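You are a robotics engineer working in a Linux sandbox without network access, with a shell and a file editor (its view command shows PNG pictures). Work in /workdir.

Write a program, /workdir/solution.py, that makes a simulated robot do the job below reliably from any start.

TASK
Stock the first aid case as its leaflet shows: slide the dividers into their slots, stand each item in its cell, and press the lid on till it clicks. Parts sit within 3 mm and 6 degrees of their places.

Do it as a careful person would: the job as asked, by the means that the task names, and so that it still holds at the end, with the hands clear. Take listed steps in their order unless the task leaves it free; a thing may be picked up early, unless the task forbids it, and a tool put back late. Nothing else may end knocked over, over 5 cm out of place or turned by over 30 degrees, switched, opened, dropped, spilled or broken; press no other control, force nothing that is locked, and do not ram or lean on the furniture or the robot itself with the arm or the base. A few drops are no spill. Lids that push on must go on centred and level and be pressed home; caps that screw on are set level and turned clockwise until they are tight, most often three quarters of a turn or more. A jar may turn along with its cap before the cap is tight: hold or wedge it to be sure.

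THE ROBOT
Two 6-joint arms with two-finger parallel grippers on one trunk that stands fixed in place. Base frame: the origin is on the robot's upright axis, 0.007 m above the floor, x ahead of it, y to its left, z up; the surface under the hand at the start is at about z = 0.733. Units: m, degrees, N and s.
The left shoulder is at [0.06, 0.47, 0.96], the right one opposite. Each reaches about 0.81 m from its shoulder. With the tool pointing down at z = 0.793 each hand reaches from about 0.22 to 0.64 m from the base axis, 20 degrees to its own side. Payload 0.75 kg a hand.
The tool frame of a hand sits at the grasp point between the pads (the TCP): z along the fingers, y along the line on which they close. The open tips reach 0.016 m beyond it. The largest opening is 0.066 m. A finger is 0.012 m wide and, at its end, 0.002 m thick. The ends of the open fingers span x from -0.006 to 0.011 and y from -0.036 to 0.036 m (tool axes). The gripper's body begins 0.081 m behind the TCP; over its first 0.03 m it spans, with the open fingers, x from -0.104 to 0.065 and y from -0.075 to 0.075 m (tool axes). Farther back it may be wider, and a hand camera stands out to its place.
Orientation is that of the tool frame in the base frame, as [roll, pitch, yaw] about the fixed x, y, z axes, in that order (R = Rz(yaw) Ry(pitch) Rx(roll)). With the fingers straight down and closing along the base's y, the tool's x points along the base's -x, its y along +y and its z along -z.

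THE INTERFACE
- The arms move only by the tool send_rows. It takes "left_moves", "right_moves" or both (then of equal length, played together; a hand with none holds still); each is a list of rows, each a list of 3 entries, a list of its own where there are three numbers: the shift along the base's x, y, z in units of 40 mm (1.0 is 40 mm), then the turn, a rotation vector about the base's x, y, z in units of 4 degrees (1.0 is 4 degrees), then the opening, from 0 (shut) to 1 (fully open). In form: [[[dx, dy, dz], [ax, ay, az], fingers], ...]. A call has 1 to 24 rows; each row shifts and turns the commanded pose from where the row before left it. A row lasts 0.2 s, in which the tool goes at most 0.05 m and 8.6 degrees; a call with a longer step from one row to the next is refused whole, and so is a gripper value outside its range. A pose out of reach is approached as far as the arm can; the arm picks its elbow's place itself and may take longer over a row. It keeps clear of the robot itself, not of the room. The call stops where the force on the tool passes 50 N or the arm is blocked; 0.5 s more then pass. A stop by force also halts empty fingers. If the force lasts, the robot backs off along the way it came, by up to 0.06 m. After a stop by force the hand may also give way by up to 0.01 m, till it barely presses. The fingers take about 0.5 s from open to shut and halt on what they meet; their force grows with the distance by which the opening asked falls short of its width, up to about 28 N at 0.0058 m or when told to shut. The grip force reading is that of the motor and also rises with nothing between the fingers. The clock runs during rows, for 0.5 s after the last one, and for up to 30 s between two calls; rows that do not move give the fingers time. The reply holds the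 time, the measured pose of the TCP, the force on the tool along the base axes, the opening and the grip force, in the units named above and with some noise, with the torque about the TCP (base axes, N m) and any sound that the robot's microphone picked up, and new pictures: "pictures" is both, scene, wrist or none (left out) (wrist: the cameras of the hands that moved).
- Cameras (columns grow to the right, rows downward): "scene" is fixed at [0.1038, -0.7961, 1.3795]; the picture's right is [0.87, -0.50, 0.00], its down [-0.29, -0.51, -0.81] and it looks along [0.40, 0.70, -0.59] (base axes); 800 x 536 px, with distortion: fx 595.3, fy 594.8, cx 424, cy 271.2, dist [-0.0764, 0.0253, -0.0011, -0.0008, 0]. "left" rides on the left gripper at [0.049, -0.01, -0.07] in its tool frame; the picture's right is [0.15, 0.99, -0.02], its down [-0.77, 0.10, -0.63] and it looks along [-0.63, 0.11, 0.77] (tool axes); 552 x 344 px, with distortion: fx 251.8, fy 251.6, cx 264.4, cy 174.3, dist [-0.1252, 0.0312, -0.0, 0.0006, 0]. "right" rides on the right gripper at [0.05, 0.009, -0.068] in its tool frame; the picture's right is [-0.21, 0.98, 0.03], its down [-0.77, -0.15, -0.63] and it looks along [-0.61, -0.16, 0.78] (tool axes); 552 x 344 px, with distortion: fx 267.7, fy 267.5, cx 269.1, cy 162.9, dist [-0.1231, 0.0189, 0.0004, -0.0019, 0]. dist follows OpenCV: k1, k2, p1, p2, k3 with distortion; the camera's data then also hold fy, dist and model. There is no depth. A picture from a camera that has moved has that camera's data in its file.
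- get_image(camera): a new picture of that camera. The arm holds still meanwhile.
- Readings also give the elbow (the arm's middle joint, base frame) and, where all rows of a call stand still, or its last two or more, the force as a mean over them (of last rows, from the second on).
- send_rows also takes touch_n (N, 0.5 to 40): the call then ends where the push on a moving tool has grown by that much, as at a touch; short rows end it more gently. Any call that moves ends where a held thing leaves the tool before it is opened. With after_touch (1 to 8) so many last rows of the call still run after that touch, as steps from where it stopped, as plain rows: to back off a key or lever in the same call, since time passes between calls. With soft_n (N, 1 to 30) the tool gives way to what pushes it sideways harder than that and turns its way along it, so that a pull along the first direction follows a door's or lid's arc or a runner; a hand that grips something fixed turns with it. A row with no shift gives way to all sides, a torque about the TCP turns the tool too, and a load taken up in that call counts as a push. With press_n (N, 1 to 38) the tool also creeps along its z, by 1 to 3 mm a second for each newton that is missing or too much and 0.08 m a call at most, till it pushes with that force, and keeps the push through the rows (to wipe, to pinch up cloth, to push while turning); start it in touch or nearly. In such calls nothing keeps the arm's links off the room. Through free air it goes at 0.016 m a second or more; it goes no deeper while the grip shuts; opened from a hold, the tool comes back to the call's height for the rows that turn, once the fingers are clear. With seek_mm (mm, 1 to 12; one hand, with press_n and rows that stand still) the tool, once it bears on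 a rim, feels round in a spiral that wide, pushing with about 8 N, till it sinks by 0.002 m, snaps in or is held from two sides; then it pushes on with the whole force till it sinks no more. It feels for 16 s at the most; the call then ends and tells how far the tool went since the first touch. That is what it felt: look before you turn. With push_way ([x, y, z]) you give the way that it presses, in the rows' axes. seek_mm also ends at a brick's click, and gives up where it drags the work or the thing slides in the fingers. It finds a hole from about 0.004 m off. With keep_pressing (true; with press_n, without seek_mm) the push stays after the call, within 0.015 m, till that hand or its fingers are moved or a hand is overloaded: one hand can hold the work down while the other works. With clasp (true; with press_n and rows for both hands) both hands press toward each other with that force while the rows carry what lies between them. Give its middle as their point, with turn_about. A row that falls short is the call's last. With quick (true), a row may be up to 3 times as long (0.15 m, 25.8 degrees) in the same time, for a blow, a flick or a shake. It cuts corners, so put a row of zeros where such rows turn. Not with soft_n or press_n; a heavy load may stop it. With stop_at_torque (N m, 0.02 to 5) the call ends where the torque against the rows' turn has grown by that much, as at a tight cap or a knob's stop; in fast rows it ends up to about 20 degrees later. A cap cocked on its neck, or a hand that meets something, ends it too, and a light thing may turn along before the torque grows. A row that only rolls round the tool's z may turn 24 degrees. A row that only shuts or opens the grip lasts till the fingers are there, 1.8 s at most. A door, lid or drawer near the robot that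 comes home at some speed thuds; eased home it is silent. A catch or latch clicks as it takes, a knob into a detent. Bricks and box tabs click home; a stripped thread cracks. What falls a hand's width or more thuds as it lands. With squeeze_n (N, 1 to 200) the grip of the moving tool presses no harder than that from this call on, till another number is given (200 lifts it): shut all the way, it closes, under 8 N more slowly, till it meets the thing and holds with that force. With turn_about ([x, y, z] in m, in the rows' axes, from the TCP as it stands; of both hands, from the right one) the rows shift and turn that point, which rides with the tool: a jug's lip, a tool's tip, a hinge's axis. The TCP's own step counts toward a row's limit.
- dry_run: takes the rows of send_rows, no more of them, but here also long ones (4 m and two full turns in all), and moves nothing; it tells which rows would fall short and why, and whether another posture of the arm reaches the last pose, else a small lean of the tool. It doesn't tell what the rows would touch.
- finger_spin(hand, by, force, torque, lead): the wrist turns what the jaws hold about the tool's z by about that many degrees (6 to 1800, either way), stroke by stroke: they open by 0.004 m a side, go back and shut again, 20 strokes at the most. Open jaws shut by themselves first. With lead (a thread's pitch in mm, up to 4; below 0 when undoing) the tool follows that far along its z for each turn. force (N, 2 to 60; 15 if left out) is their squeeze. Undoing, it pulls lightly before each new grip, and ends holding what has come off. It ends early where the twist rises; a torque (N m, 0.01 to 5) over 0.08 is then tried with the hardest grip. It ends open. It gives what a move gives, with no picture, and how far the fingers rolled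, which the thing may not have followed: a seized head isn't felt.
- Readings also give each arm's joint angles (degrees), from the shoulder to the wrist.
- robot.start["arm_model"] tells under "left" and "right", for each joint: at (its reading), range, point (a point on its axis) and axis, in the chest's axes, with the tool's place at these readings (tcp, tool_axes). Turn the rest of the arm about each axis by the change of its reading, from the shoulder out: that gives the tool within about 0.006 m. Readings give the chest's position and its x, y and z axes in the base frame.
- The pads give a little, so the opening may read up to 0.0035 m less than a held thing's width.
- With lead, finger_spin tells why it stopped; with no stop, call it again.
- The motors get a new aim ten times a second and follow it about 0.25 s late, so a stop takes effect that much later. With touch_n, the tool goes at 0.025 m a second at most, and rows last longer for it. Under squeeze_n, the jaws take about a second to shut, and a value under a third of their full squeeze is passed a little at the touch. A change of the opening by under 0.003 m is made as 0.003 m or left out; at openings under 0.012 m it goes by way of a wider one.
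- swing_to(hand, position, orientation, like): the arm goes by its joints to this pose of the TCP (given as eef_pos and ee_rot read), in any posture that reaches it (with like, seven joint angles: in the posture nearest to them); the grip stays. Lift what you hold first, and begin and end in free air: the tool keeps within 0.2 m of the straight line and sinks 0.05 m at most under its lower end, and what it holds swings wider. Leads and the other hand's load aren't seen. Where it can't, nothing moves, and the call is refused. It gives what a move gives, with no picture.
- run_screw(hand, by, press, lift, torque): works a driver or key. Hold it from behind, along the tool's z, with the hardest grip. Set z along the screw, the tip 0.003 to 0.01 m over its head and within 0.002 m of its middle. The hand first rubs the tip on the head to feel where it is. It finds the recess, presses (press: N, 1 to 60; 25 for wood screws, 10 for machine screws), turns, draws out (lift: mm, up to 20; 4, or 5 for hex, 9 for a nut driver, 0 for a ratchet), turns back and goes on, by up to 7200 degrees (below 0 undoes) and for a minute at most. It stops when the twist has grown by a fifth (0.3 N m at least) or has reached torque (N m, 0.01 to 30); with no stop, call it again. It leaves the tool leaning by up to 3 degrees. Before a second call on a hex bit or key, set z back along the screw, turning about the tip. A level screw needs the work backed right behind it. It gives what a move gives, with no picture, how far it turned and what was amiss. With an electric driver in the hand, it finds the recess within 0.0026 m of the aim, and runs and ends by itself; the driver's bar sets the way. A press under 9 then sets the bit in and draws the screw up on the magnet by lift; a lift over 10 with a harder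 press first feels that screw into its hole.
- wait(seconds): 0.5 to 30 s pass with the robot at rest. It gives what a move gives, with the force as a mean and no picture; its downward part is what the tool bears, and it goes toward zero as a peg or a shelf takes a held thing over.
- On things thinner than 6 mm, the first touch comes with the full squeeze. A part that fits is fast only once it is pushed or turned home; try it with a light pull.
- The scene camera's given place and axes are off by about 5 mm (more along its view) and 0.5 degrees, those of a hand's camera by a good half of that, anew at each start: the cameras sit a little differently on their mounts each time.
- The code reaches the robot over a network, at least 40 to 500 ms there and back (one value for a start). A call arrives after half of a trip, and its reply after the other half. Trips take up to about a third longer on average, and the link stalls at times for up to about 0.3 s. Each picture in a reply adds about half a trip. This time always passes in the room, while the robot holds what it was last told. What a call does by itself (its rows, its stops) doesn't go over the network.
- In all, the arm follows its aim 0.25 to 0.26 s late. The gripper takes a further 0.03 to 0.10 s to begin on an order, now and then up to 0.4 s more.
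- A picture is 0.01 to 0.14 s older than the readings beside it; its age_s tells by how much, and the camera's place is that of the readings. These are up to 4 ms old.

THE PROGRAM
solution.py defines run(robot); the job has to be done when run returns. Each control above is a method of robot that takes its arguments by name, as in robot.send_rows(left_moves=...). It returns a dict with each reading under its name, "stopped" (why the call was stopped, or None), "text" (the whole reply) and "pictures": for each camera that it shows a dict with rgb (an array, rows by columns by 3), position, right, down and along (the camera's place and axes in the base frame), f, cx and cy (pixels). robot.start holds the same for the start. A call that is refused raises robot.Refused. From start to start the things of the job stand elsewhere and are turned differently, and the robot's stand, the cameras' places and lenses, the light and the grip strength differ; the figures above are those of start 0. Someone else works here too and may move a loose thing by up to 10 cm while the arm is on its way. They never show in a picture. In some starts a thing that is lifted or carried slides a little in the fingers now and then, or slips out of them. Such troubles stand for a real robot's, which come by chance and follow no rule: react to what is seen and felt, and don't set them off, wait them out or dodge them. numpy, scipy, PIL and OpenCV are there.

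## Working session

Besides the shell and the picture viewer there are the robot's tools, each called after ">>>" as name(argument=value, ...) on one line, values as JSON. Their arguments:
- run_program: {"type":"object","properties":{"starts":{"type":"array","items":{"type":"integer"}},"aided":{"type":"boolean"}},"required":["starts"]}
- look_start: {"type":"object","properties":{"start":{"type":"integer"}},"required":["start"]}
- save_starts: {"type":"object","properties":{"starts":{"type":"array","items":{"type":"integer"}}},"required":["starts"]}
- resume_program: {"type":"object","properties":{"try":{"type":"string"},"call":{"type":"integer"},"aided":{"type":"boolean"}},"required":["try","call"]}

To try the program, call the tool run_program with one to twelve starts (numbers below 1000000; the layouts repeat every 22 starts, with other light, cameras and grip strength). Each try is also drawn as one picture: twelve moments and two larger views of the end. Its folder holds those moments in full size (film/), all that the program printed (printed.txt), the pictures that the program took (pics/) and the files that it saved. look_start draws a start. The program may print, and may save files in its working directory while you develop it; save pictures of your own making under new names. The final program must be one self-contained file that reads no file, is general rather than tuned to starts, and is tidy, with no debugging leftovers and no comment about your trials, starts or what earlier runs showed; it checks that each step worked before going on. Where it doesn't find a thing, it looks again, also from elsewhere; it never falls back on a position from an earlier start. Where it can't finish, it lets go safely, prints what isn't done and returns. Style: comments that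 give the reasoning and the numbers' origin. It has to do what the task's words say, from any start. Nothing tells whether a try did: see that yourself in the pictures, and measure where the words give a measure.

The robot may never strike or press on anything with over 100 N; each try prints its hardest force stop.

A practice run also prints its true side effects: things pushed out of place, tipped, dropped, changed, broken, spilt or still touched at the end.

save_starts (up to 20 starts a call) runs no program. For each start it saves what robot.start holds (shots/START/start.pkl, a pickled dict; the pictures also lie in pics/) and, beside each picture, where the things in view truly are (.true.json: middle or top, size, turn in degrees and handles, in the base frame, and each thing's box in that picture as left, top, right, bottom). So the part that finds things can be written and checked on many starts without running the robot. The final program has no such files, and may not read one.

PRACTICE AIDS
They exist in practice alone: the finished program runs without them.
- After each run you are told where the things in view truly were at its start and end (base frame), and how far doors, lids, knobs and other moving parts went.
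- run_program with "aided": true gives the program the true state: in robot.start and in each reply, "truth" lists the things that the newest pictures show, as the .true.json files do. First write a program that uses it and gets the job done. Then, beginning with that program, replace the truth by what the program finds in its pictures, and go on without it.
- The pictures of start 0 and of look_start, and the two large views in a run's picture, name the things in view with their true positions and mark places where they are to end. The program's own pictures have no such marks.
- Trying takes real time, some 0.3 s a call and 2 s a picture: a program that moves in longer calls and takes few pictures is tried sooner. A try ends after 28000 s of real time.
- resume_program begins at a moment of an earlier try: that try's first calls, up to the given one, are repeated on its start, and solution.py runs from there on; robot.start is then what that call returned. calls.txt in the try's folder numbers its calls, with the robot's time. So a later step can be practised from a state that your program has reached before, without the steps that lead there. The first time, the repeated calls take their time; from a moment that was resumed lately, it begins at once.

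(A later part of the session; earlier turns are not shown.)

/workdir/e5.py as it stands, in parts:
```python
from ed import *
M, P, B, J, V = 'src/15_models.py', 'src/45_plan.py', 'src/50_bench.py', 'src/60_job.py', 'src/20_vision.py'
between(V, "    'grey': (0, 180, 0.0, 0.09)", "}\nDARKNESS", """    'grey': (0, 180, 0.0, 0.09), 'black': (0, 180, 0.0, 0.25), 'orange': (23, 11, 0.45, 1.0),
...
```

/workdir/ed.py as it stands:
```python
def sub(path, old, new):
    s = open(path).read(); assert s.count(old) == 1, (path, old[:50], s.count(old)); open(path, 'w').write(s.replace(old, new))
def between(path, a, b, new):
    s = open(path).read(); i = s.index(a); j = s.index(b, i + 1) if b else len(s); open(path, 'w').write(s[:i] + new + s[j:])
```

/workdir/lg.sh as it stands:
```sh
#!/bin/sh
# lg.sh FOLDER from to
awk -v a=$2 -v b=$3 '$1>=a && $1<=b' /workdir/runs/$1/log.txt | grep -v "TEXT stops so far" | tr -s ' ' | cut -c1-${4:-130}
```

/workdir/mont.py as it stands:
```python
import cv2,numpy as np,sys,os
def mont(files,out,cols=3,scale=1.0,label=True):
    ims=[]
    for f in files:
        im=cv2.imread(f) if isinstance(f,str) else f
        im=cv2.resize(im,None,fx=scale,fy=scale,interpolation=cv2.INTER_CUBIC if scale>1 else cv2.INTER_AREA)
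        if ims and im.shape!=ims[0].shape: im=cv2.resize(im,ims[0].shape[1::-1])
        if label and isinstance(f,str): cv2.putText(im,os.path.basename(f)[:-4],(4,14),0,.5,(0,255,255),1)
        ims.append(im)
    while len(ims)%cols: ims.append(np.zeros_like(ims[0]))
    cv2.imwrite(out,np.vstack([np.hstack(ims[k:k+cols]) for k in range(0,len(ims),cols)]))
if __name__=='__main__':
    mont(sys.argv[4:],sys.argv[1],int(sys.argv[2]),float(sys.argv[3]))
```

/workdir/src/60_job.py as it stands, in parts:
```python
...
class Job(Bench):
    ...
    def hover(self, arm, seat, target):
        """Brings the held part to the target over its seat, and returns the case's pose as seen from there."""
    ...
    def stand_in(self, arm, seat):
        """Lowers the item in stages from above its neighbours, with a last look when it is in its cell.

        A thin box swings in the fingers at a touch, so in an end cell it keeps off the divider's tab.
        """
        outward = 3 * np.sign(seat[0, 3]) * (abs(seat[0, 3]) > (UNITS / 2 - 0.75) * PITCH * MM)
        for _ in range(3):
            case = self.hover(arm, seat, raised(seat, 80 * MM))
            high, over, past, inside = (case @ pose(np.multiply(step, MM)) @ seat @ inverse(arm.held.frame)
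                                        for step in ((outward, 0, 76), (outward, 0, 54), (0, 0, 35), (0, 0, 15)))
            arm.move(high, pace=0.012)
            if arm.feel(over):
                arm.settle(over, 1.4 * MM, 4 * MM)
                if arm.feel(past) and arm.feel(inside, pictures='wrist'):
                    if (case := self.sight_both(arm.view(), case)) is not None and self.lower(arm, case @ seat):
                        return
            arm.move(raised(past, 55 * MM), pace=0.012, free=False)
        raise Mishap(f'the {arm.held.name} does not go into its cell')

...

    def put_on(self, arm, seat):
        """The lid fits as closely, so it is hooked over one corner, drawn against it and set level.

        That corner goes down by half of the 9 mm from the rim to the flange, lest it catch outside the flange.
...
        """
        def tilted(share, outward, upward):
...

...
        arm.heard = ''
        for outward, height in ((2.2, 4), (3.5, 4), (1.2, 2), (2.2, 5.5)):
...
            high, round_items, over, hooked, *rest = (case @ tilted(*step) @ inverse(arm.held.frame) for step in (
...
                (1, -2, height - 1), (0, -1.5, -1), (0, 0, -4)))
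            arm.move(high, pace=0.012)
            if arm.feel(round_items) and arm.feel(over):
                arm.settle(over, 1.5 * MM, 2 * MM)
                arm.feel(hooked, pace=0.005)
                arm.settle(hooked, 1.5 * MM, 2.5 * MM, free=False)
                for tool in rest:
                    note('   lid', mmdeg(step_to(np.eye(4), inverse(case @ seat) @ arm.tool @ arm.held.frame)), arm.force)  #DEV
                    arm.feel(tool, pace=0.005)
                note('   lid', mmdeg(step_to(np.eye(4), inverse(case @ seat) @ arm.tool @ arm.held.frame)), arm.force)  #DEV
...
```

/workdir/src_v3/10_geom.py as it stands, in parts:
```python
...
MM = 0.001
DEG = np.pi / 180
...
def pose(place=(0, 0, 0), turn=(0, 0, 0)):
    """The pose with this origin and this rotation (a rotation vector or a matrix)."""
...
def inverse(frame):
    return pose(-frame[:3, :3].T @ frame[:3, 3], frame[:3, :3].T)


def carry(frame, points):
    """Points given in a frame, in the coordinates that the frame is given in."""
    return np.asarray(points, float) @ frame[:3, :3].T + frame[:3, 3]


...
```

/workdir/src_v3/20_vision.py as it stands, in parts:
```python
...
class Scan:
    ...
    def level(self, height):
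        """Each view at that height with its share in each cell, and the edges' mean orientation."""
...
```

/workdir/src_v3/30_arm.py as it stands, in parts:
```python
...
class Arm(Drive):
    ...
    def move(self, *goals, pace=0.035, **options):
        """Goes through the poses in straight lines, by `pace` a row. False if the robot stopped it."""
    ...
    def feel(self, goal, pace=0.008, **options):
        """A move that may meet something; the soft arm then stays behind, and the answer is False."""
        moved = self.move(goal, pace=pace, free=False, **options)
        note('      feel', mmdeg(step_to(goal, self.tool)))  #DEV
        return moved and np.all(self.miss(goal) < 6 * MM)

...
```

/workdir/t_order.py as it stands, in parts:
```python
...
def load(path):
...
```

```bash
cd /workdir && cp -r src src_v3 && python3 - <<'EOF'
from ed import *
between('src/60_job.py', '    def put_on(self, arm, seat):', '            arm.move(high, pace=0.012)\n            if arm.feel(round_items)', '''    def put_on(self, arm, seat):
        """The lid fits as closely, so it is hooked over one corner, drawn against it and set level.

        That corner goes down by half of the 9 mm from the rim to the flange, lest it catch outside the flange.
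        It is the one nearest the shoulder, which then only has to sink; so far out it may be too weak to lift.
        """
        def tilted(share, outward, upward):
            corner, shift = np.array([0.128 * x, 0.067 * y, 0]), np.array([outward * x, outward * y, upward]) * MM
            return seat @ pose(corner + shift, share * DEG * np.array([-3 * y, 1.6 * x, 0])) @ pose(-corner)

        x, y, _ = np.sign(carry(inverse(self.case.frame @ seat), arm.chain.shoulder))
        arm.heard = ''
        for outward, height in ((2.2, 4), (3.5, 4), (1.2, 2), (2.2, 5.5)):
            case = self.hover(arm, seat, tilted(1, 0, 60))
            high, round_items, over, hooked, *rest = (case @ tilted(*step) @ inverse(arm.held.frame) for step in (
                (1, 0, 55), (1, 0, 32), (1, outward, 14), (1, outward, height),
                (1, -2, height - 1), (0, -1.5, -1), (0, 0, -4)))
''')
EOF
./build.sh dev; grep CHECKPOINT runs/054_start176/log.txt | tail -12; grep CHECKPOINT runs/047_start160/log.txt | tail -2; cat resume.txt; ./lg.sh 054_start198 78 92 170 | grep -v truth | head -60
```

```text
2279 solution.py
402 CHECKPOINT 2 cpu 109
422 CHECKPOINT 1 cpu 112
445 CHECKPOINT 1 cpu 114
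454 CHECKPOINT 4 cpu 117
467 CHECKPOINT 3 cpu 119
485 CHECKPOINT 2 cpu 120
505 CHECKPOINT 2 cpu 121
521 CHECKPOINT 1 cpu 123
544 CHECKPOINT 1 cpu 127
553 CHECKPOINT 3 cpu 129
567 CHECKPOINT 2 cpu 131
581 CHECKPOINT 1 cpu 134
395 CHECKPOINT 2 cpu 86
413 CHECKPOINT 1 cpu 88
030_start62 388
 78 corner 8.3 [ 0.4 0. 0.7 0. 0.1 -0.1]
 79 half 15.7 [ 1. 0.2 0.4 -0.1 0.1 -0.3]
 80 down 29.5 [-0.4 -0.8 1.6 -0.3 -0.1 -0.1]
 80 weight 0.05
 83 fit case (446.0 2.5 731.9 y-62.2 t0.1) s0.74 c0.99 n591
 83 surprise 2.1
 83 fit after (-0.0 36.1 6.0 y-0.4 t0.5) s0.84 c0.82 n73
 83 SEAT divider [ 0.2 0.9 0. 0.2 0.4 -0.4] s0.84 c0.82
 84 fit case (445.8 1.8 730.8 y-62.2 t0.2) s0.84 c0.99 n615
 84 surprise 0.9
 84 fit after (0.0 36.5 5.7 y-0.8 t0.7) s0.86 c0.80 n120
 84 SEAT divider [ 0.1 1.2 -0.3 0.7 0.2 -0.8] s0.86 c0.80
 84 CHECKPOINT 17 cpu 51
 84 take divider right (390.1 -214.3 736.3 y-86.8 t0.0) cost 0.9 tip [ 0. 0. 30.] axis [ 0. 25.9 -96.6]
 85 fit before (388.4 -213.6 735.1 y93.1 t0.5) s0.46 c0.32 n152
 85 shift [-1.8 0.7 -1.2 -0.5 -0.1 -0.1]
 85 MISHAP the divider is not where it was
 85 CHECKPOINT 17 cpu 51
 87 SEARCH ['divider'] [ 342.6 -190.7 871.4]
 90 fit tray (438.9 -305.4 736.6 y-86.0 t0.0) s0.70 c0.96 n456
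 90 fit divider (390.1 -215.0 737.0 y93.4 t0.0) s0.47 c0.73 n225
 90 fit divider (485.3 47.9 734.7 y25.8 t0.0) s0.42 c0.36 n12
 90 fit divider (172.2 -289.7 732.8 y17.0 t0.0) s0.23 c0.35 n109
 90 fit divider (171.7 -273.2 742.8 y-1.2 t0.0) s0.21 c0.38 n114
 90 fit divider (376.5 -339.2 727.3 y88.4 t0.0) s0.34 c0.10 n119
 90 fit divider (390.1 -217.2 736.1 y94.5 t10.1) s0.63 c0.87 n248
 90 take divider right (402.8 -406.3 736.1 y-86.0 t0.0) cost 1.4 tip [ 0. 0. 30.] axis [ -0. -25.9 -96.6]
 91 fit before (403.5 -408.4 734.7 y94.3 t0.4) s0.86 c0.89 n131
 91 shift [ 0.8 -2.2 -1.4 -0.4 -0. 0.2]
```

```bash
cd /workdir && cat tk.py; ls runs/054_start198/ | grep -E "^d(085|090|18[0-9]|19[0-2])_"; ./lg.sh 054_start198 178 228 150 | grep -v "truth\|SEAT\|after\|surprise\|centre\|fit case" | head -110
```

```text
"""tk.py FOLDER name a b: a thing's true pose in the case (or base) per call, with gap, tool z and force"""
import sys,pickle,numpy as np
st,R=pickle.load(open(f'/workdir/runs/{sys.argv[1]}/replies.pkl','rb'))
for i in range(int(sys.argv[3]),int(sys.argv[4])+1):
    _,k,r=R[i-1]; s='left' if 'left_moves' in k else 'right'; T=r.get('truth') or []; c=[t for t in T if t['name']=='first aid case']; o=''
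    for t in T:
        if sys.argv[2] in t['name']:
            p=np.array(t['centre'])*1000; y=t.get('yaw',0)
            if c and t is not c[0] and np.linalg.norm(p/1000-c[0]['centre'])<.2:
                a=np.radians((c[0]['yaw']+135)%180-135); d=p-np.array(c[0]['centre'])*1000; p=np.array([d[0]*np.cos(a)+d[1]*np.sin(a),d[1]*np.cos(a)-d[0]*np.sin(a),d[2]+18]); y=(y-c[0]['yaw']+90)%180-90
            if sys.argv[2]!='divider' or np.linalg.norm(np.subtract(t['centre'],r[s+'_eef_pos']))<.03: o+=' %s t%s y%.0f'%(p.round().astype(int).tolist(),t.get('tilt'),y)
    print(i,s[0],'n%d'%len(k[s+'_moves']),'g%.0f/%.0f'%(r[s+'_finger_gap']*1000,k[s+'_moves'][-1][2]*66),(np.array(r[s+'_eef_pos'])*1000).round().astype(int).tolist(),'F',np.round(r[s+'_force']).astype(int).tolist(),o)
d085_062_before.jpg
d090_063_tray.jpg
d090_064_tray.jpg
d090_065_all.jpg
d090_066_all.jpg
d090_067_all.jpg
d090_068_all.jpg
d090_069_all.jpg
d090_070_all.jpg
d090_071_all.jpg
d090_072_all.jpg
d090_073_all.jpg
d180_115_case.jpg
d180_116_after.jpg
d180_117_after.jpg
d181_118_before.jpg
d186_119_tray.jpg
d186_120_tray.jpg
d186_121_all.jpg
d186_122_all.jpg
d186_123_all.jpg
d186_124_all.jpg
d186_125_all.jpg
d186_126_all.jpg
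d186_127_all.jpg
d186_128_all.jpg
d186_129_all.jpg
d189_130_tray.jpg
d189_131_tray.jpg
d189_132_all.jpg
d189_133_all.jpg
d189_134_all.jpg
d189_135_all.jpg
d189_136_all.jpg
d189_137_all.jpg
d189_138_all.jpg
d189_139_all.jpg
d189_140_all.jpg
180 CHECKPOINT 13 cpu 76
180 take divider right (329.7 -345.6 735.2 y-85.4 t1.3) cost 0.8 tip [ 0. 0. 30.] axis [ 0. 8.7 -99.6]
181 fit before (330.9 -346.4 734.7 y93.9 t1.7) s0.55 c0.38 n142
181 shift [ 1.3 -0.8 -0.5 -0.3 -0.1 -0.6]
181 MISHAP the divider is not where it was
181 CHECKPOINT 13 cpu 76
183 SEARCH ['divider'] [ 293.7 -319. 879.5]
186 fit tray (439.4 -309.3 735.2 y-86.1 t0.0) s0.81 c0.97 n382
186 fit divider (331.5 -347.0 732.8 y97.1 t0.0) s0.44 c0.71 n282
186 fit divider (173.8 -117.8 733.4 y-1.0 t0.0) s0.29 c0.22 n128
186 fit divider (221.0 -166.0 734.0 y0.9 t0.0) s0.21 c0.16 n116
186 fit divider (167.8 -413.0 739.2 y-0.9 t0.0) s0.24 c0.16 n238
186 fit divider (173.4 -138.5 733.2 y-1.3 t0.0) s0.25 c0.15 n133
186 fit divider (186.4 -170.0 733.0 y27.8 t0.0) s0.18 c0.18 n145
186 fit divider (218.8 -94.0 733.7 y1.9 t0.0) s0.24 c0.12 n82
186 fit divider (224.9 -334.5 735.0 y168.7 t0.0) s0.24 c0.08 n299
186 fit divider (228.0 -343.2 737.1 y171.2 t0.0) s0.27 c0.07 n298
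186 fit divider (191.7 -75.0 737.0 y117.0 t0.0) s0.16 c0.12 n127
186 fit divider (237.4 -434.9 733.7 y2.5 t0.0) s0.16 c0.06 n312
186 fit divider (331.5 -347.0 733.2 y97.3 t0.0) s0.44 c0.70 n285
186 fit divider (331.5 -347.0 733.3 y97.2 t0.0) s0.42 c0.70 n285
186 fit divider (374.9 -68.2 735.1 y-5.2 t0.0) s0.38 c0.00 n61
186 fit divider (385.9 -219.9 742.1 y94.4 t0.0) s0.40 c0.84 n246
186 fit divider (388.2 -93.8 735.8 y151.9 t0.0) s0.36 c0.00 n68
186 fit divider (379.8 -237.1 729.2 y106.2 t0.0) s0.18 c0.10 n188
186 fit divider (353.9 -232.6 739.4 y107.9 t0.0) s0.27 c0.29 n200
186 fit divider (320.5 -347.7 732.5 y96.4 t0.0) s0.38 c0.59 n284
186 fit divider (332.2 -350.9 739.8 y97.9 t100.5) s0.37 c0.29 n230
186 fit divider (332.5 -350.7 743.8 y103.1 t102.5) s0.39 c0.30 n225
186 fit divider (218.9 -91.3 758.3 y3.4 t12.9) s0.72 c0.11 n30
186 fit divider (332.7 -332.9 755.5 y-111.0 t88.2) s0.26 c0.27 n263
186 fit divider (230.8 -152.0 727.7 y-176.9 t89.4) s0.27 c0.25 n112
186 fit divider (231.5 -172.0 727.2 y-177.2 t85.0) s0.34 c0.21 n122
186 fit divider (313.7 -342.0 775.4 y-80.8 t95.1) s0.31 c0.22 n271
186 fit divider (316.7 -371.0 772.3 y84.4 t90.8) s0.31 c0.23 n270
186 fit divider (328.2 -364.2 756.5 y74.9 t87.1) s0.24 c0.29 n257
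186 fit divider (220.3 -107.8 757.8 y3.0 t14.0) s0.48 c0.15 n57
186 fit divider (172.5 -117.9 768.6 y2.2 t83.5) s0.27 c0.23 n139
186 fit divider (330.9 -332.6 776.2 y-121.0 t90.5) s0.23 c0.27 n273
186 fit divider (326.2 -340.7 777.5 y-94.0 t96.4) s0.25 c0.27 n270
186 fit divider (224.2 -171.9 752.5 y2.6 t13.5) s0.40 c0.12 n82
186 fit divider (218.9 -173.2 774.9 y1.8 t14.2) s0.31 c0.16 n101
186 fit divider (166.9 -413.0 769.0 y-3.6 t115.1) s0.38 c0.15 n256
186 fit divider (351.9 -350.6 743.6 y92.8 t85.6) s0.23 c0.27 n231
186 fit divider (217.0 -100.9 776.1 y-171.6 t95.8) s0.29 c0.18 n125
186 fit divider (334.4 -338.8 734.9 y-108.6 t89.0) s0.24 c0.21 n216
186 fit divider (227.9 -79.7 727.5 y-175.9 t92.0) s0.28 c0.17 n97
186 fit divider (217.6 -101.9 773.5 y-175.6 t91.3) s0.30 c0.19 n128
186 fit divider (173.8 -120.5 733.7 y-1.0 t0.0) s0.28 c0.21 n131
186 fit divider (219.4 -171.5 777.5 y-177.4 t87.6) s0.22 c0.24 n148
186 fit divider (228.7 -100.2 728.5 y-177.8 t100.2) s0.31 c0.16 n93
186 fit divider (229.3 -118.8 730.0 y-173.7 t103.9) s0.30 c0.18 n115
186 fit divider (226.3 -232.2 751.1 y-0.4 t15.4) s0.18 c0.12 n125
186 fit divider (217.6 -115.6 770.8 y2.0 t13.8) s0.52 c0.14 n60
186 fit divider (224.4 -166.3 755.9 y-179.5 t84.1) s0.21 c0.24 n127
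186 fit divider (160.5 -397.9 751.9 y1.1 t88.4) s0.35 c0.15 n251
186 fit divider (182.3 -384.0 739.3 y-85.1 t92.8) s0.26 c0.18 n240
186 fit divider (218.9 -145.6 775.1 y-177.0 t87.8) s0.21 c0.23 n151
186 fit divider (173.7 -122.7 733.6 y-1.1 t0.0) s0.29 c0.21 n131
186 fit divider (221.1 -87.4 756.8 y-177.1 t88.6) s0.26 c0.18 n106
186 fit divider (167.0 -391.3 766.6 y-0.8 t78.7) s0.33 c0.13 n285
186 fit divider (161.8 -417.1 755.7 y-5.6 t84.7) s0.28 c0.15 n247
186 fit divider (192.3 -177.7 774.2 y0.9 t93.6) s0.23 c0.18 n139
186 fit divider (167.8 -412.2 739.1 y-0.9 t0.0) s0.22 c0.16 n238
186 fit divider (194.4 -185.2 733.4 y28.2 t0.0) s0.12 c0.17 n144
186 fit divider (383.8 -190.5 752.1 y22.4 t11.3) s0.32 c0.12 n137
186 fit divider (223.0 -120.7 754.5 y-177.3 t89.7) s0.16 c0.22 n121
186 fit divider (231.3 -347.8 734.4 y177.3 t0.0) s0.20 c0.08 n319
186 fit divider (229.8 -153.2 731.4 y3.1 t17.2) s0.35 c0.10 n108
186 fit divider (178.6 -153.2 737.7 y25.4 t0.0) s0.16 c0.16 n125
186 fit divider (228.3 -336.8 733.1 y175.0 t12.5) s0.38 c0.08 n295
186 fit divider (186.4 -176.2 732.5 y28.1 t0.0) s0.07 c0.16 n124
186 fit divider (237.3 -317.4 730.1 y-177.9 t101.8) s0.35 c0.07 n252
186 fit divider (238.7 -434.0 737.7 y4.8 t18.4) s0.28 c0.09 n248
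186 fit divider (196.0 -194.2 734.5 y27.8 t0.0) s0.11 c0.11 n143
186 fit divider (199.0 -74.9 737.6 y116.4 t0.0) s0.17 c0.14 n123
186 fit divider (226.1 -201.4 754.1 y-178.4 t83.2) s0.25 c0.09 n154
186 fit divider (219.4 -95.6 730.9 y2.8 t0.0) s0.24 c0.12 n82
186 fit divider (173.5 -138.5 733.3 y-1.3 t0.0) s0.25 c0.15 n132
186 fit divider (230.5 -314.5 756.6 y178.5 t92.2) s0.25 c0.08 n257
186 fit divider (186.3 -407.8 733.4 y168.3 t0.0) s0.17 c0.10 n295
186 fit divider (184.9 -171.0 732.3 y25.0 t0.0) s0.06 c0.15 n126
186 fit divider (390.5 -214.5 739.9 y81.5 t93.8) s0.28 c0.04 n77
186 fit divider (236.1 -249.9 729.4 y3.0 t0.0) s0.35 c0.02 n228
186 fit divider (331.5 -347.0 732.8 y97.1 t0.0) s0.44 c0.71 n282
186 fit divider (173.8 -117.8 733.4 y-1.0 t0.0) s0.29 c0.22 n128
186 fit divider (221.0 -166.0 734.0 y0.9 t0.0) s0.21 c0.16 n116
186 fit divider (167.8 -413.0 739.2 y-0.9 t0.0) s0.24 c0.16 n238
186 fit divider (173.4 -138.5 733.2 y-1.3 t0.0) s0.25 c0.15 n133
186 fit divider (186.4 -170.0 733.0 y27.8 t0.0) s0.18 c0.18 n145
186 fit divider (218.8 -94.0 733.7 y1.9 t0.0) s0.24 c0.12 n82
186 fit divider (224.9 -334.5 735.0 y168.7 t0.0) s0.24 c0.08 n299
186 fit divider (228.0 -343.2 737.1 y171.2 t0.0) s0.27 c0.07 n298
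186 fit divider (191.7 -75.0 737.0 y117.0 t0.0) s0.16 c0.12 n127
186 fit divider (237.4 -434.9 733.7 y2.5 t0.0) s0.16 c0.06 n312
186 SEARCH ['divider'] [ 438.9 -305.4 736.6]
189 fit tray (440.9 -307.3 735.1 y-86.4 t0.0) s0.70 c0.98 n370
189 fit divider (330.6 -345.2 730.2 y93.5 t0.0) s0.49 c0.70 n288
189 fit divider (199.3 -268.3 737.1 y50.9 t0.0) s0.34 c0.42 n48
189 fit divider (208.5 -275.8 736.6 y50.9 t0.0) s0.31 c0.39 n49
189 fit divider (300.6 -335.4 727.0 y22.6 t0.0) s0.36 c0.14 n269
189 fit divider (239.7 -80.4 733.0 y75.7 t0.0) s0.08 c0.24 n84
189 fit divider (301.5 -351.8 729.5 y176.3 t0.0) s0.32 c0.08 n259
189 fit divider (215.3 -63.7 734.6 y92.3 t0.0) s0.19 c0.14 n78
189 fit divider (235.0 -94.9 735.8 y27.9 t0.0) s0.08 c0.29 n66
189 fit divider (377.0 -181.7 729.6 y84.8 t0.0) s0.32 c0.02 n136
189 fit divider (330.6 -345.2 730.2 y93.6 t0.0) s0.50 c0.70 n286
189 fit divider (510.8 -93.4 754.0 y119.9 t6.3) s0.66 c0.68 n49
189 fit divider (330.6 -345.2 730.2 y93.5 t0.0) s0.49 c0.70 n289
189 fit divider (496.9 -119.2 775.3 y119.0 t14.7) s0.62 c0.56 n72
```

```bash
cd /workdir && python3 - <<'EOF'
import pickle,numpy as np
st,R=pickle.load(open('runs/054_start198/replies.pkl','rb'))
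last={}
for i,(n,k,r) in enumerate(R[:260],1):
    for t in r.get('truth') or []:
        if 'divider' in t['name'] and t['centre'][1]<-.15 and t['centre'][2]<.765:
            key=(round(t['centre'][0]*25),round(t['centre'][1]*25))
            v=(np.round(np.array(t['centre'])*1000).astype(int).tolist(),t.get('tilt'),t.get('yaw'))
            if last.get(key)!=v: print(i,v); last[key]=v
EOF
cd runs/054_start198 && python3 ../../mont.py /workdir/m.jpg 2 0.9 d085_062_before.jpg d181_118_before.jpg d186_121_all.jpg d186_122_all.jpg
```

```text
1 ([328, -207, 759], 0, -82.0)
1 ([338, -269, 759], 0, 93.0)
1 ([340, -345, 759], 0, 95.0)
1 ([345, -409, 759], 0, -87.0)
1 ([397, -212, 759], 0, 95.0)
1 ([409, -285, 759], 0, 99.0)
1 ([382, -326, 759], 0, 91.0)
1 ([413, -404, 759], 0, 95.0)
46 ([328, -208, 759], 0, -82.0)
46 ([338, -270, 759], 0, 93.0)
46 ([340, -344, 758], 12, 95.0)
46 ([345, -410, 759], 3, -86.0)
46 ([397, -210, 758], 12, 95.0)
46 ([409, -286, 759], 0, 99.0)
46 ([382, -328, 759], 0, 91.0)
46 ([413, -405, 759], 0, 95.0)
47 ([345, -410, 759], 2, -86.0)
48 ([345, -410, 759], 3, -86.0)
70 ([328, -208, 759], 1, -82.0)
96 ([413, -405, 759], 1, 95.0)
119 ([409, -286, 759], 0, 98.0)
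141 ([338, -272, 759], 2, 94.0)
166 ([382, -328, 759], 0, 90.0)
201 ([340, -343, 758], 12, 95.0)
201 ([397, -210, 759], 12, 95.0)
204 ([340, -344, 758], 12, 95.0)
234 ([340, -343, 758], 12, 95.0)
236 ([340, -343, 759], 12, 95.0)
```

View /workdir/m.jpg

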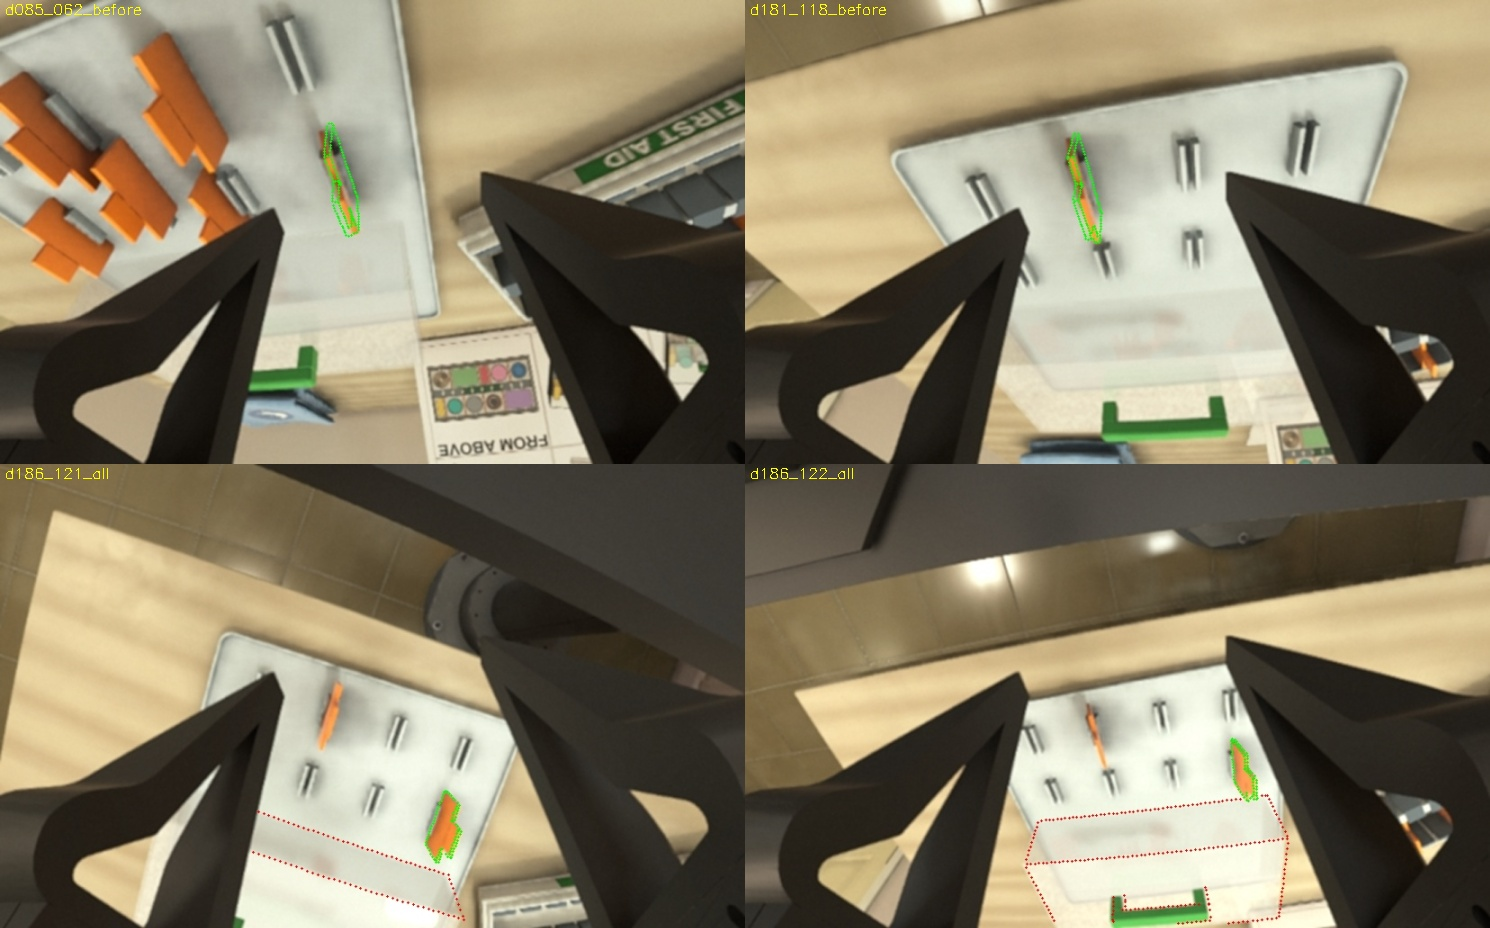

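```bash
cd /workdir && ./lg.sh 054_start198 18 48 200 | grep -v "fit divider" | head -70; python3 - <<'EOF'
import pickle,numpy as np
st,R=pickle.load(open('runs/054_start198/replies.pkl','rb'))
for i,(n,k,r) in list(enumerate(R,1))[17:48]:
    T=r.get('truth') or []
    c=[t for t in T if 'aid case' in t['name']]
    d=[(np.round(np.array(t['centre'][:2])*1000).astype(int).tolist(),t.get('tilt')) for t in T if 'divider' in t['name'] and abs(t['centre'][1]+.21)<.01]
    print(i,'l' if 'left_moves' in k else 'r',list(r.get('pictures') or []),[(t['centre'],t['yaw']) for t in c],d,r.get('heard'))
EOF
```

```text
 18 fit panel (652.2 21.9 735.3 y-85.6 t0.1) s0.95 c0.88 n176
 18 leaflet misfit 0.146 1.0
 19 fit tray (445.6 -305.8 733.4 y-85.9 t0.0) s0.75 c0.90 n242
 22 fit lid (517.4 -309.8 734.0 y91.5 t0.0) s0.76 c1.00 n786
 22 fit tray (445.5 -307.0 732.9 y-86.1 t0.0) s0.85 c0.97 n505
 22 fit tray (444.6 -307.2 731.0 y-86.1 t0.0) s0.82 c0.97 n485
 22 sides [-139. 145. -153. 144.]
 24 fit tray (336.1 320.8 732.5 y-87.2 t0.0) s0.56 c0.67 n227
 27 fit elastic bandage (403.2 241.9 731.8 y1.9 t0.0) s0.82 c0.93 n393
 27 fit burn gel jar (333.4 387.3 732.9 y0.2 t0.0) s0.78 c0.95 n247
 27 fit exam glove box (472.2 314.5 732.8 y61.3 t0.0) s0.84 c0.83 n489
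 27 fit eye wash bottle (320.0 204.4 731.8 y0.6 t0.0) s0.70 c0.94 n373
 27 fit bandage strip box (478.1 219.6 731.5 y96.6 t0.0) s0.83 c0.83 n365
 27 fit cold spray can (341.3 289.0 732.1 y-0.3 t0.0) s0.69 c0.93 n412
 27 fit alcohol wipe box (410.8 193.8 733.1 y88.6 t0.0) s0.73 c0.90 n352
 27 fit cotton ball jar (373.9 424.8 733.0 y1.3 t0.0) s0.76 c0.98 n187
 27 fit iodine bottle (384.2 342.9 732.6 y1.2 t0.0) s0.75 c0.80 n332
 27 fit gauze pad box (453.8 413.7 732.3 y14.7 t0.0) s0.80 c0.75 n241
 27 fit tray (411.6 325.8 730.3 y-87.3 t0.0) s0.66 c0.97 n634
 27 fit tray (411.6 325.6 731.0 y-87.3 t0.0) s0.80 c0.99 n633
 27 sides [-142. 151. -127. 106.]
 27 missing []
 27 CHECKPOINT 19 cpu 44
 27 station (403.5 -2.1 731.0 y-37.8 t0.0) room [39. 30. 24. 21. 19.7 24. 27. ]
 27 slide left (487.5 9.9 731.0 y-85.8 t0.0) (403.5 -2.1 731.0 y-37.8 t0.0) grip [-110.4 -0. 34.2] cost 0.9
 28 fit case (487.5 10.8 730.8 y-85.7 t0.5) s0.79 c0.93 n420
 28 surprise 2.0
 30 feel [-0.2 -1.2 0.7 -0.1 0.2 -0.2]
 32 gap 0.0198
 33 fit case (479.5 15.2 731.9 y-77.6 t0.3) s0.69 c0.75 n426
 33 surprise 1.5
 33 leg [6.2 6.9 0.2] [ 6.3 5.3 1.1 0.1 -0.3 0.3]
 34 fit case (467.1 9.2 732.8 y-68.3 t0.3) s0.64 c0.82 n425
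 34 surprise 1.6
 34 leg [7.8 2.9 1.5] [10.5 8.4 1.8 0.1 -0.5 1.6]
 35 fit case (448.7 3.4 733.7 y-61.8 t0.2) s0.66 c0.85 n423
 35 surprise 1.1
 39 fit case (448.7 3.8 731.3 y-61.7 t0.4) s0.85 c1.00 n416
 39 surprise 0.9
 39 now (448.9 3.5 731.2 y-61.7 t0.0)
 39 take divider right (335.1 -410.7 736.5 y-87.3 t0.0) cost 2.0 tip [ 0. 0. 30.] axis [ -0. -42.3 -90.6]
 41 fit before (335.4 -411.1 736.3 y92.4 t0.6) s0.72 c0.87 n159
 41 shift [ 0.3 -0.4 -0.2 -0.6 -0.1 -0.3]
 43 fit before (335.9 -412.6 735.6 y92.2 t2.2) s0.61 c0.93 n213
 43 shift [ 0.5 -1.4 -0.7 -1.5 -0.1 -0.2]
 44 feel [ 0. -0.4 -0.7 0. 0. 0.2]
 45 centre [-0.1 -0.4 -0.6 0. 0. 0.2] -0.4
 48 gap 2.3 31.3
18 r ['right'] [([0.492, 0.014, 0.751], -85.0)] [([328, -207], 0), ([397, -212], 0)] None
19 r ['right'] [([0.492, 0.014, 0.751], -85.0)] [([328, -207], 0), ([397, -212], 0)] None
20 r ['right'] [([0.492, 0.014, 0.751], -85.0)] [([328, -207], 0), ([397, -212], 0)] None
21 r ['right'] [([0.492, 0.014, 0.751], -85.0)] [([328, -207], 0), ([397, -212], 0)] None
22 r ['right'] [([0.492, 0.014, 0.751], -85.0)] [([328, -207], 0), ([397, -212], 0)] None
23 r [] [([0.492, 0.014, 0.751], -85.0)] [([328, -207], 0), ([397, -212], 0)] None
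24 l ['left'] [([0.492, 0.014, 0.751], -85.0)] [([328, -207], 0), ([397, -212], 0)] None
25 l ['left'] [([0.492, 0.014, 0.751], -85.0)] [([328, -207], 0), ([397, -212], 0)] None
26 l ['left'] [([0.492, 0.014, 0.751], -85.0)] [([328, -207], 0), ([397, -212], 0)] None
27 l ['left'] [([0.492, 0.014, 0.751], -85.0)] [([328, -207], 0), ([397, -212], 0)] None
28 l ['left'] [([0.492, 0.014, 0.751], -85.0)] [([328, -207], 0), ([397, -212], 0)] None
29 l [] [([0.492, 0.014, 0.751], -85.0)] [([328, -207], 0), ([397, -212], 0)] None
30 l [] [([0.492, 0.014, 0.751], -85.0)] [([328, -207], 0), ([397, -212], 0)] None
31 l [] [([0.492, 0.014, 0.751], -85.0)] [([328, -207], 0), ([397, -212], 0)] None
32 l [] [([0.492, 0.014, 0.751], -85.0)] [([328, -207], 0), ([397, -212], 0)] None
33 l ['left'] [([0.485, 0.019, 0.751], -77.0)] [([328, -207], 0), ([397, -212], 0)] None
34 l ['left'] [([0.472, 0.013, 0.751], -68.0)] [([328, -207], 0), ([397, -212], 0)] None
35 l ['left'] [([0.454, 0.008, 0.751], -61.0)] [([328, -207], 0), ([397, -212], 0)] None
36 l [] [([0.454, 0.008, 0.751], -61.0)] [([328, -207], 0), ([397, -212], 0)] None
37 l [] [([0.454, 0.008, 0.751], -61.0)] [([328, -207], 0), ([397, -212], 0)] None
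38 l [] [([0.454, 0.008, 0.751], -61.0)] [([328, -207], 0), ([397, -212], 0)] None
39 l ['left'] [([0.454, 0.008, 0.751], -61.0)] [([328, -207], 0), ([397, -212], 0)] None
40 l [] [([0.454, 0.008, 0.751], -61.0)] [([328, -207], 0), ([397, -212], 0)] None
41 r ['right'] [([0.454, 0.008, 0.751], -61.0)] [([328, -207], 0), ([397, -212], 0)] None
42 r [] [([0.454, 0.008, 0.751], -61.0)] [([328, -207], 0), ([397, -212], 0)] None
43 r ['right'] [([0.454, 0.008, 0.751], -61.0)] [([328, -207], 0), ([397, -212], 0)] None
44 r [] [([0.454, 0.008, 0.751], -61.0)] [([328, -207], 0), ([397, -212], 0)] None
45 r [] [([0.454, 0.008, 0.751], -61.0)] [([328, -207], 0), ([397, -212], 0)] None
46 r [] [([0.454, 0.008, 0.751], -61.0)] [([328, -208], 0), ([397, -210], 12)] None
47 r [] [([0.454, 0.008, 0.751], -61.0)] [([328, -208], 0), ([397, -210], 12)] None
48 r [] [([0.454, 0.008, 0.751], -61.0)] [([328, -208], 0), ([397, -210], 12)] None
```

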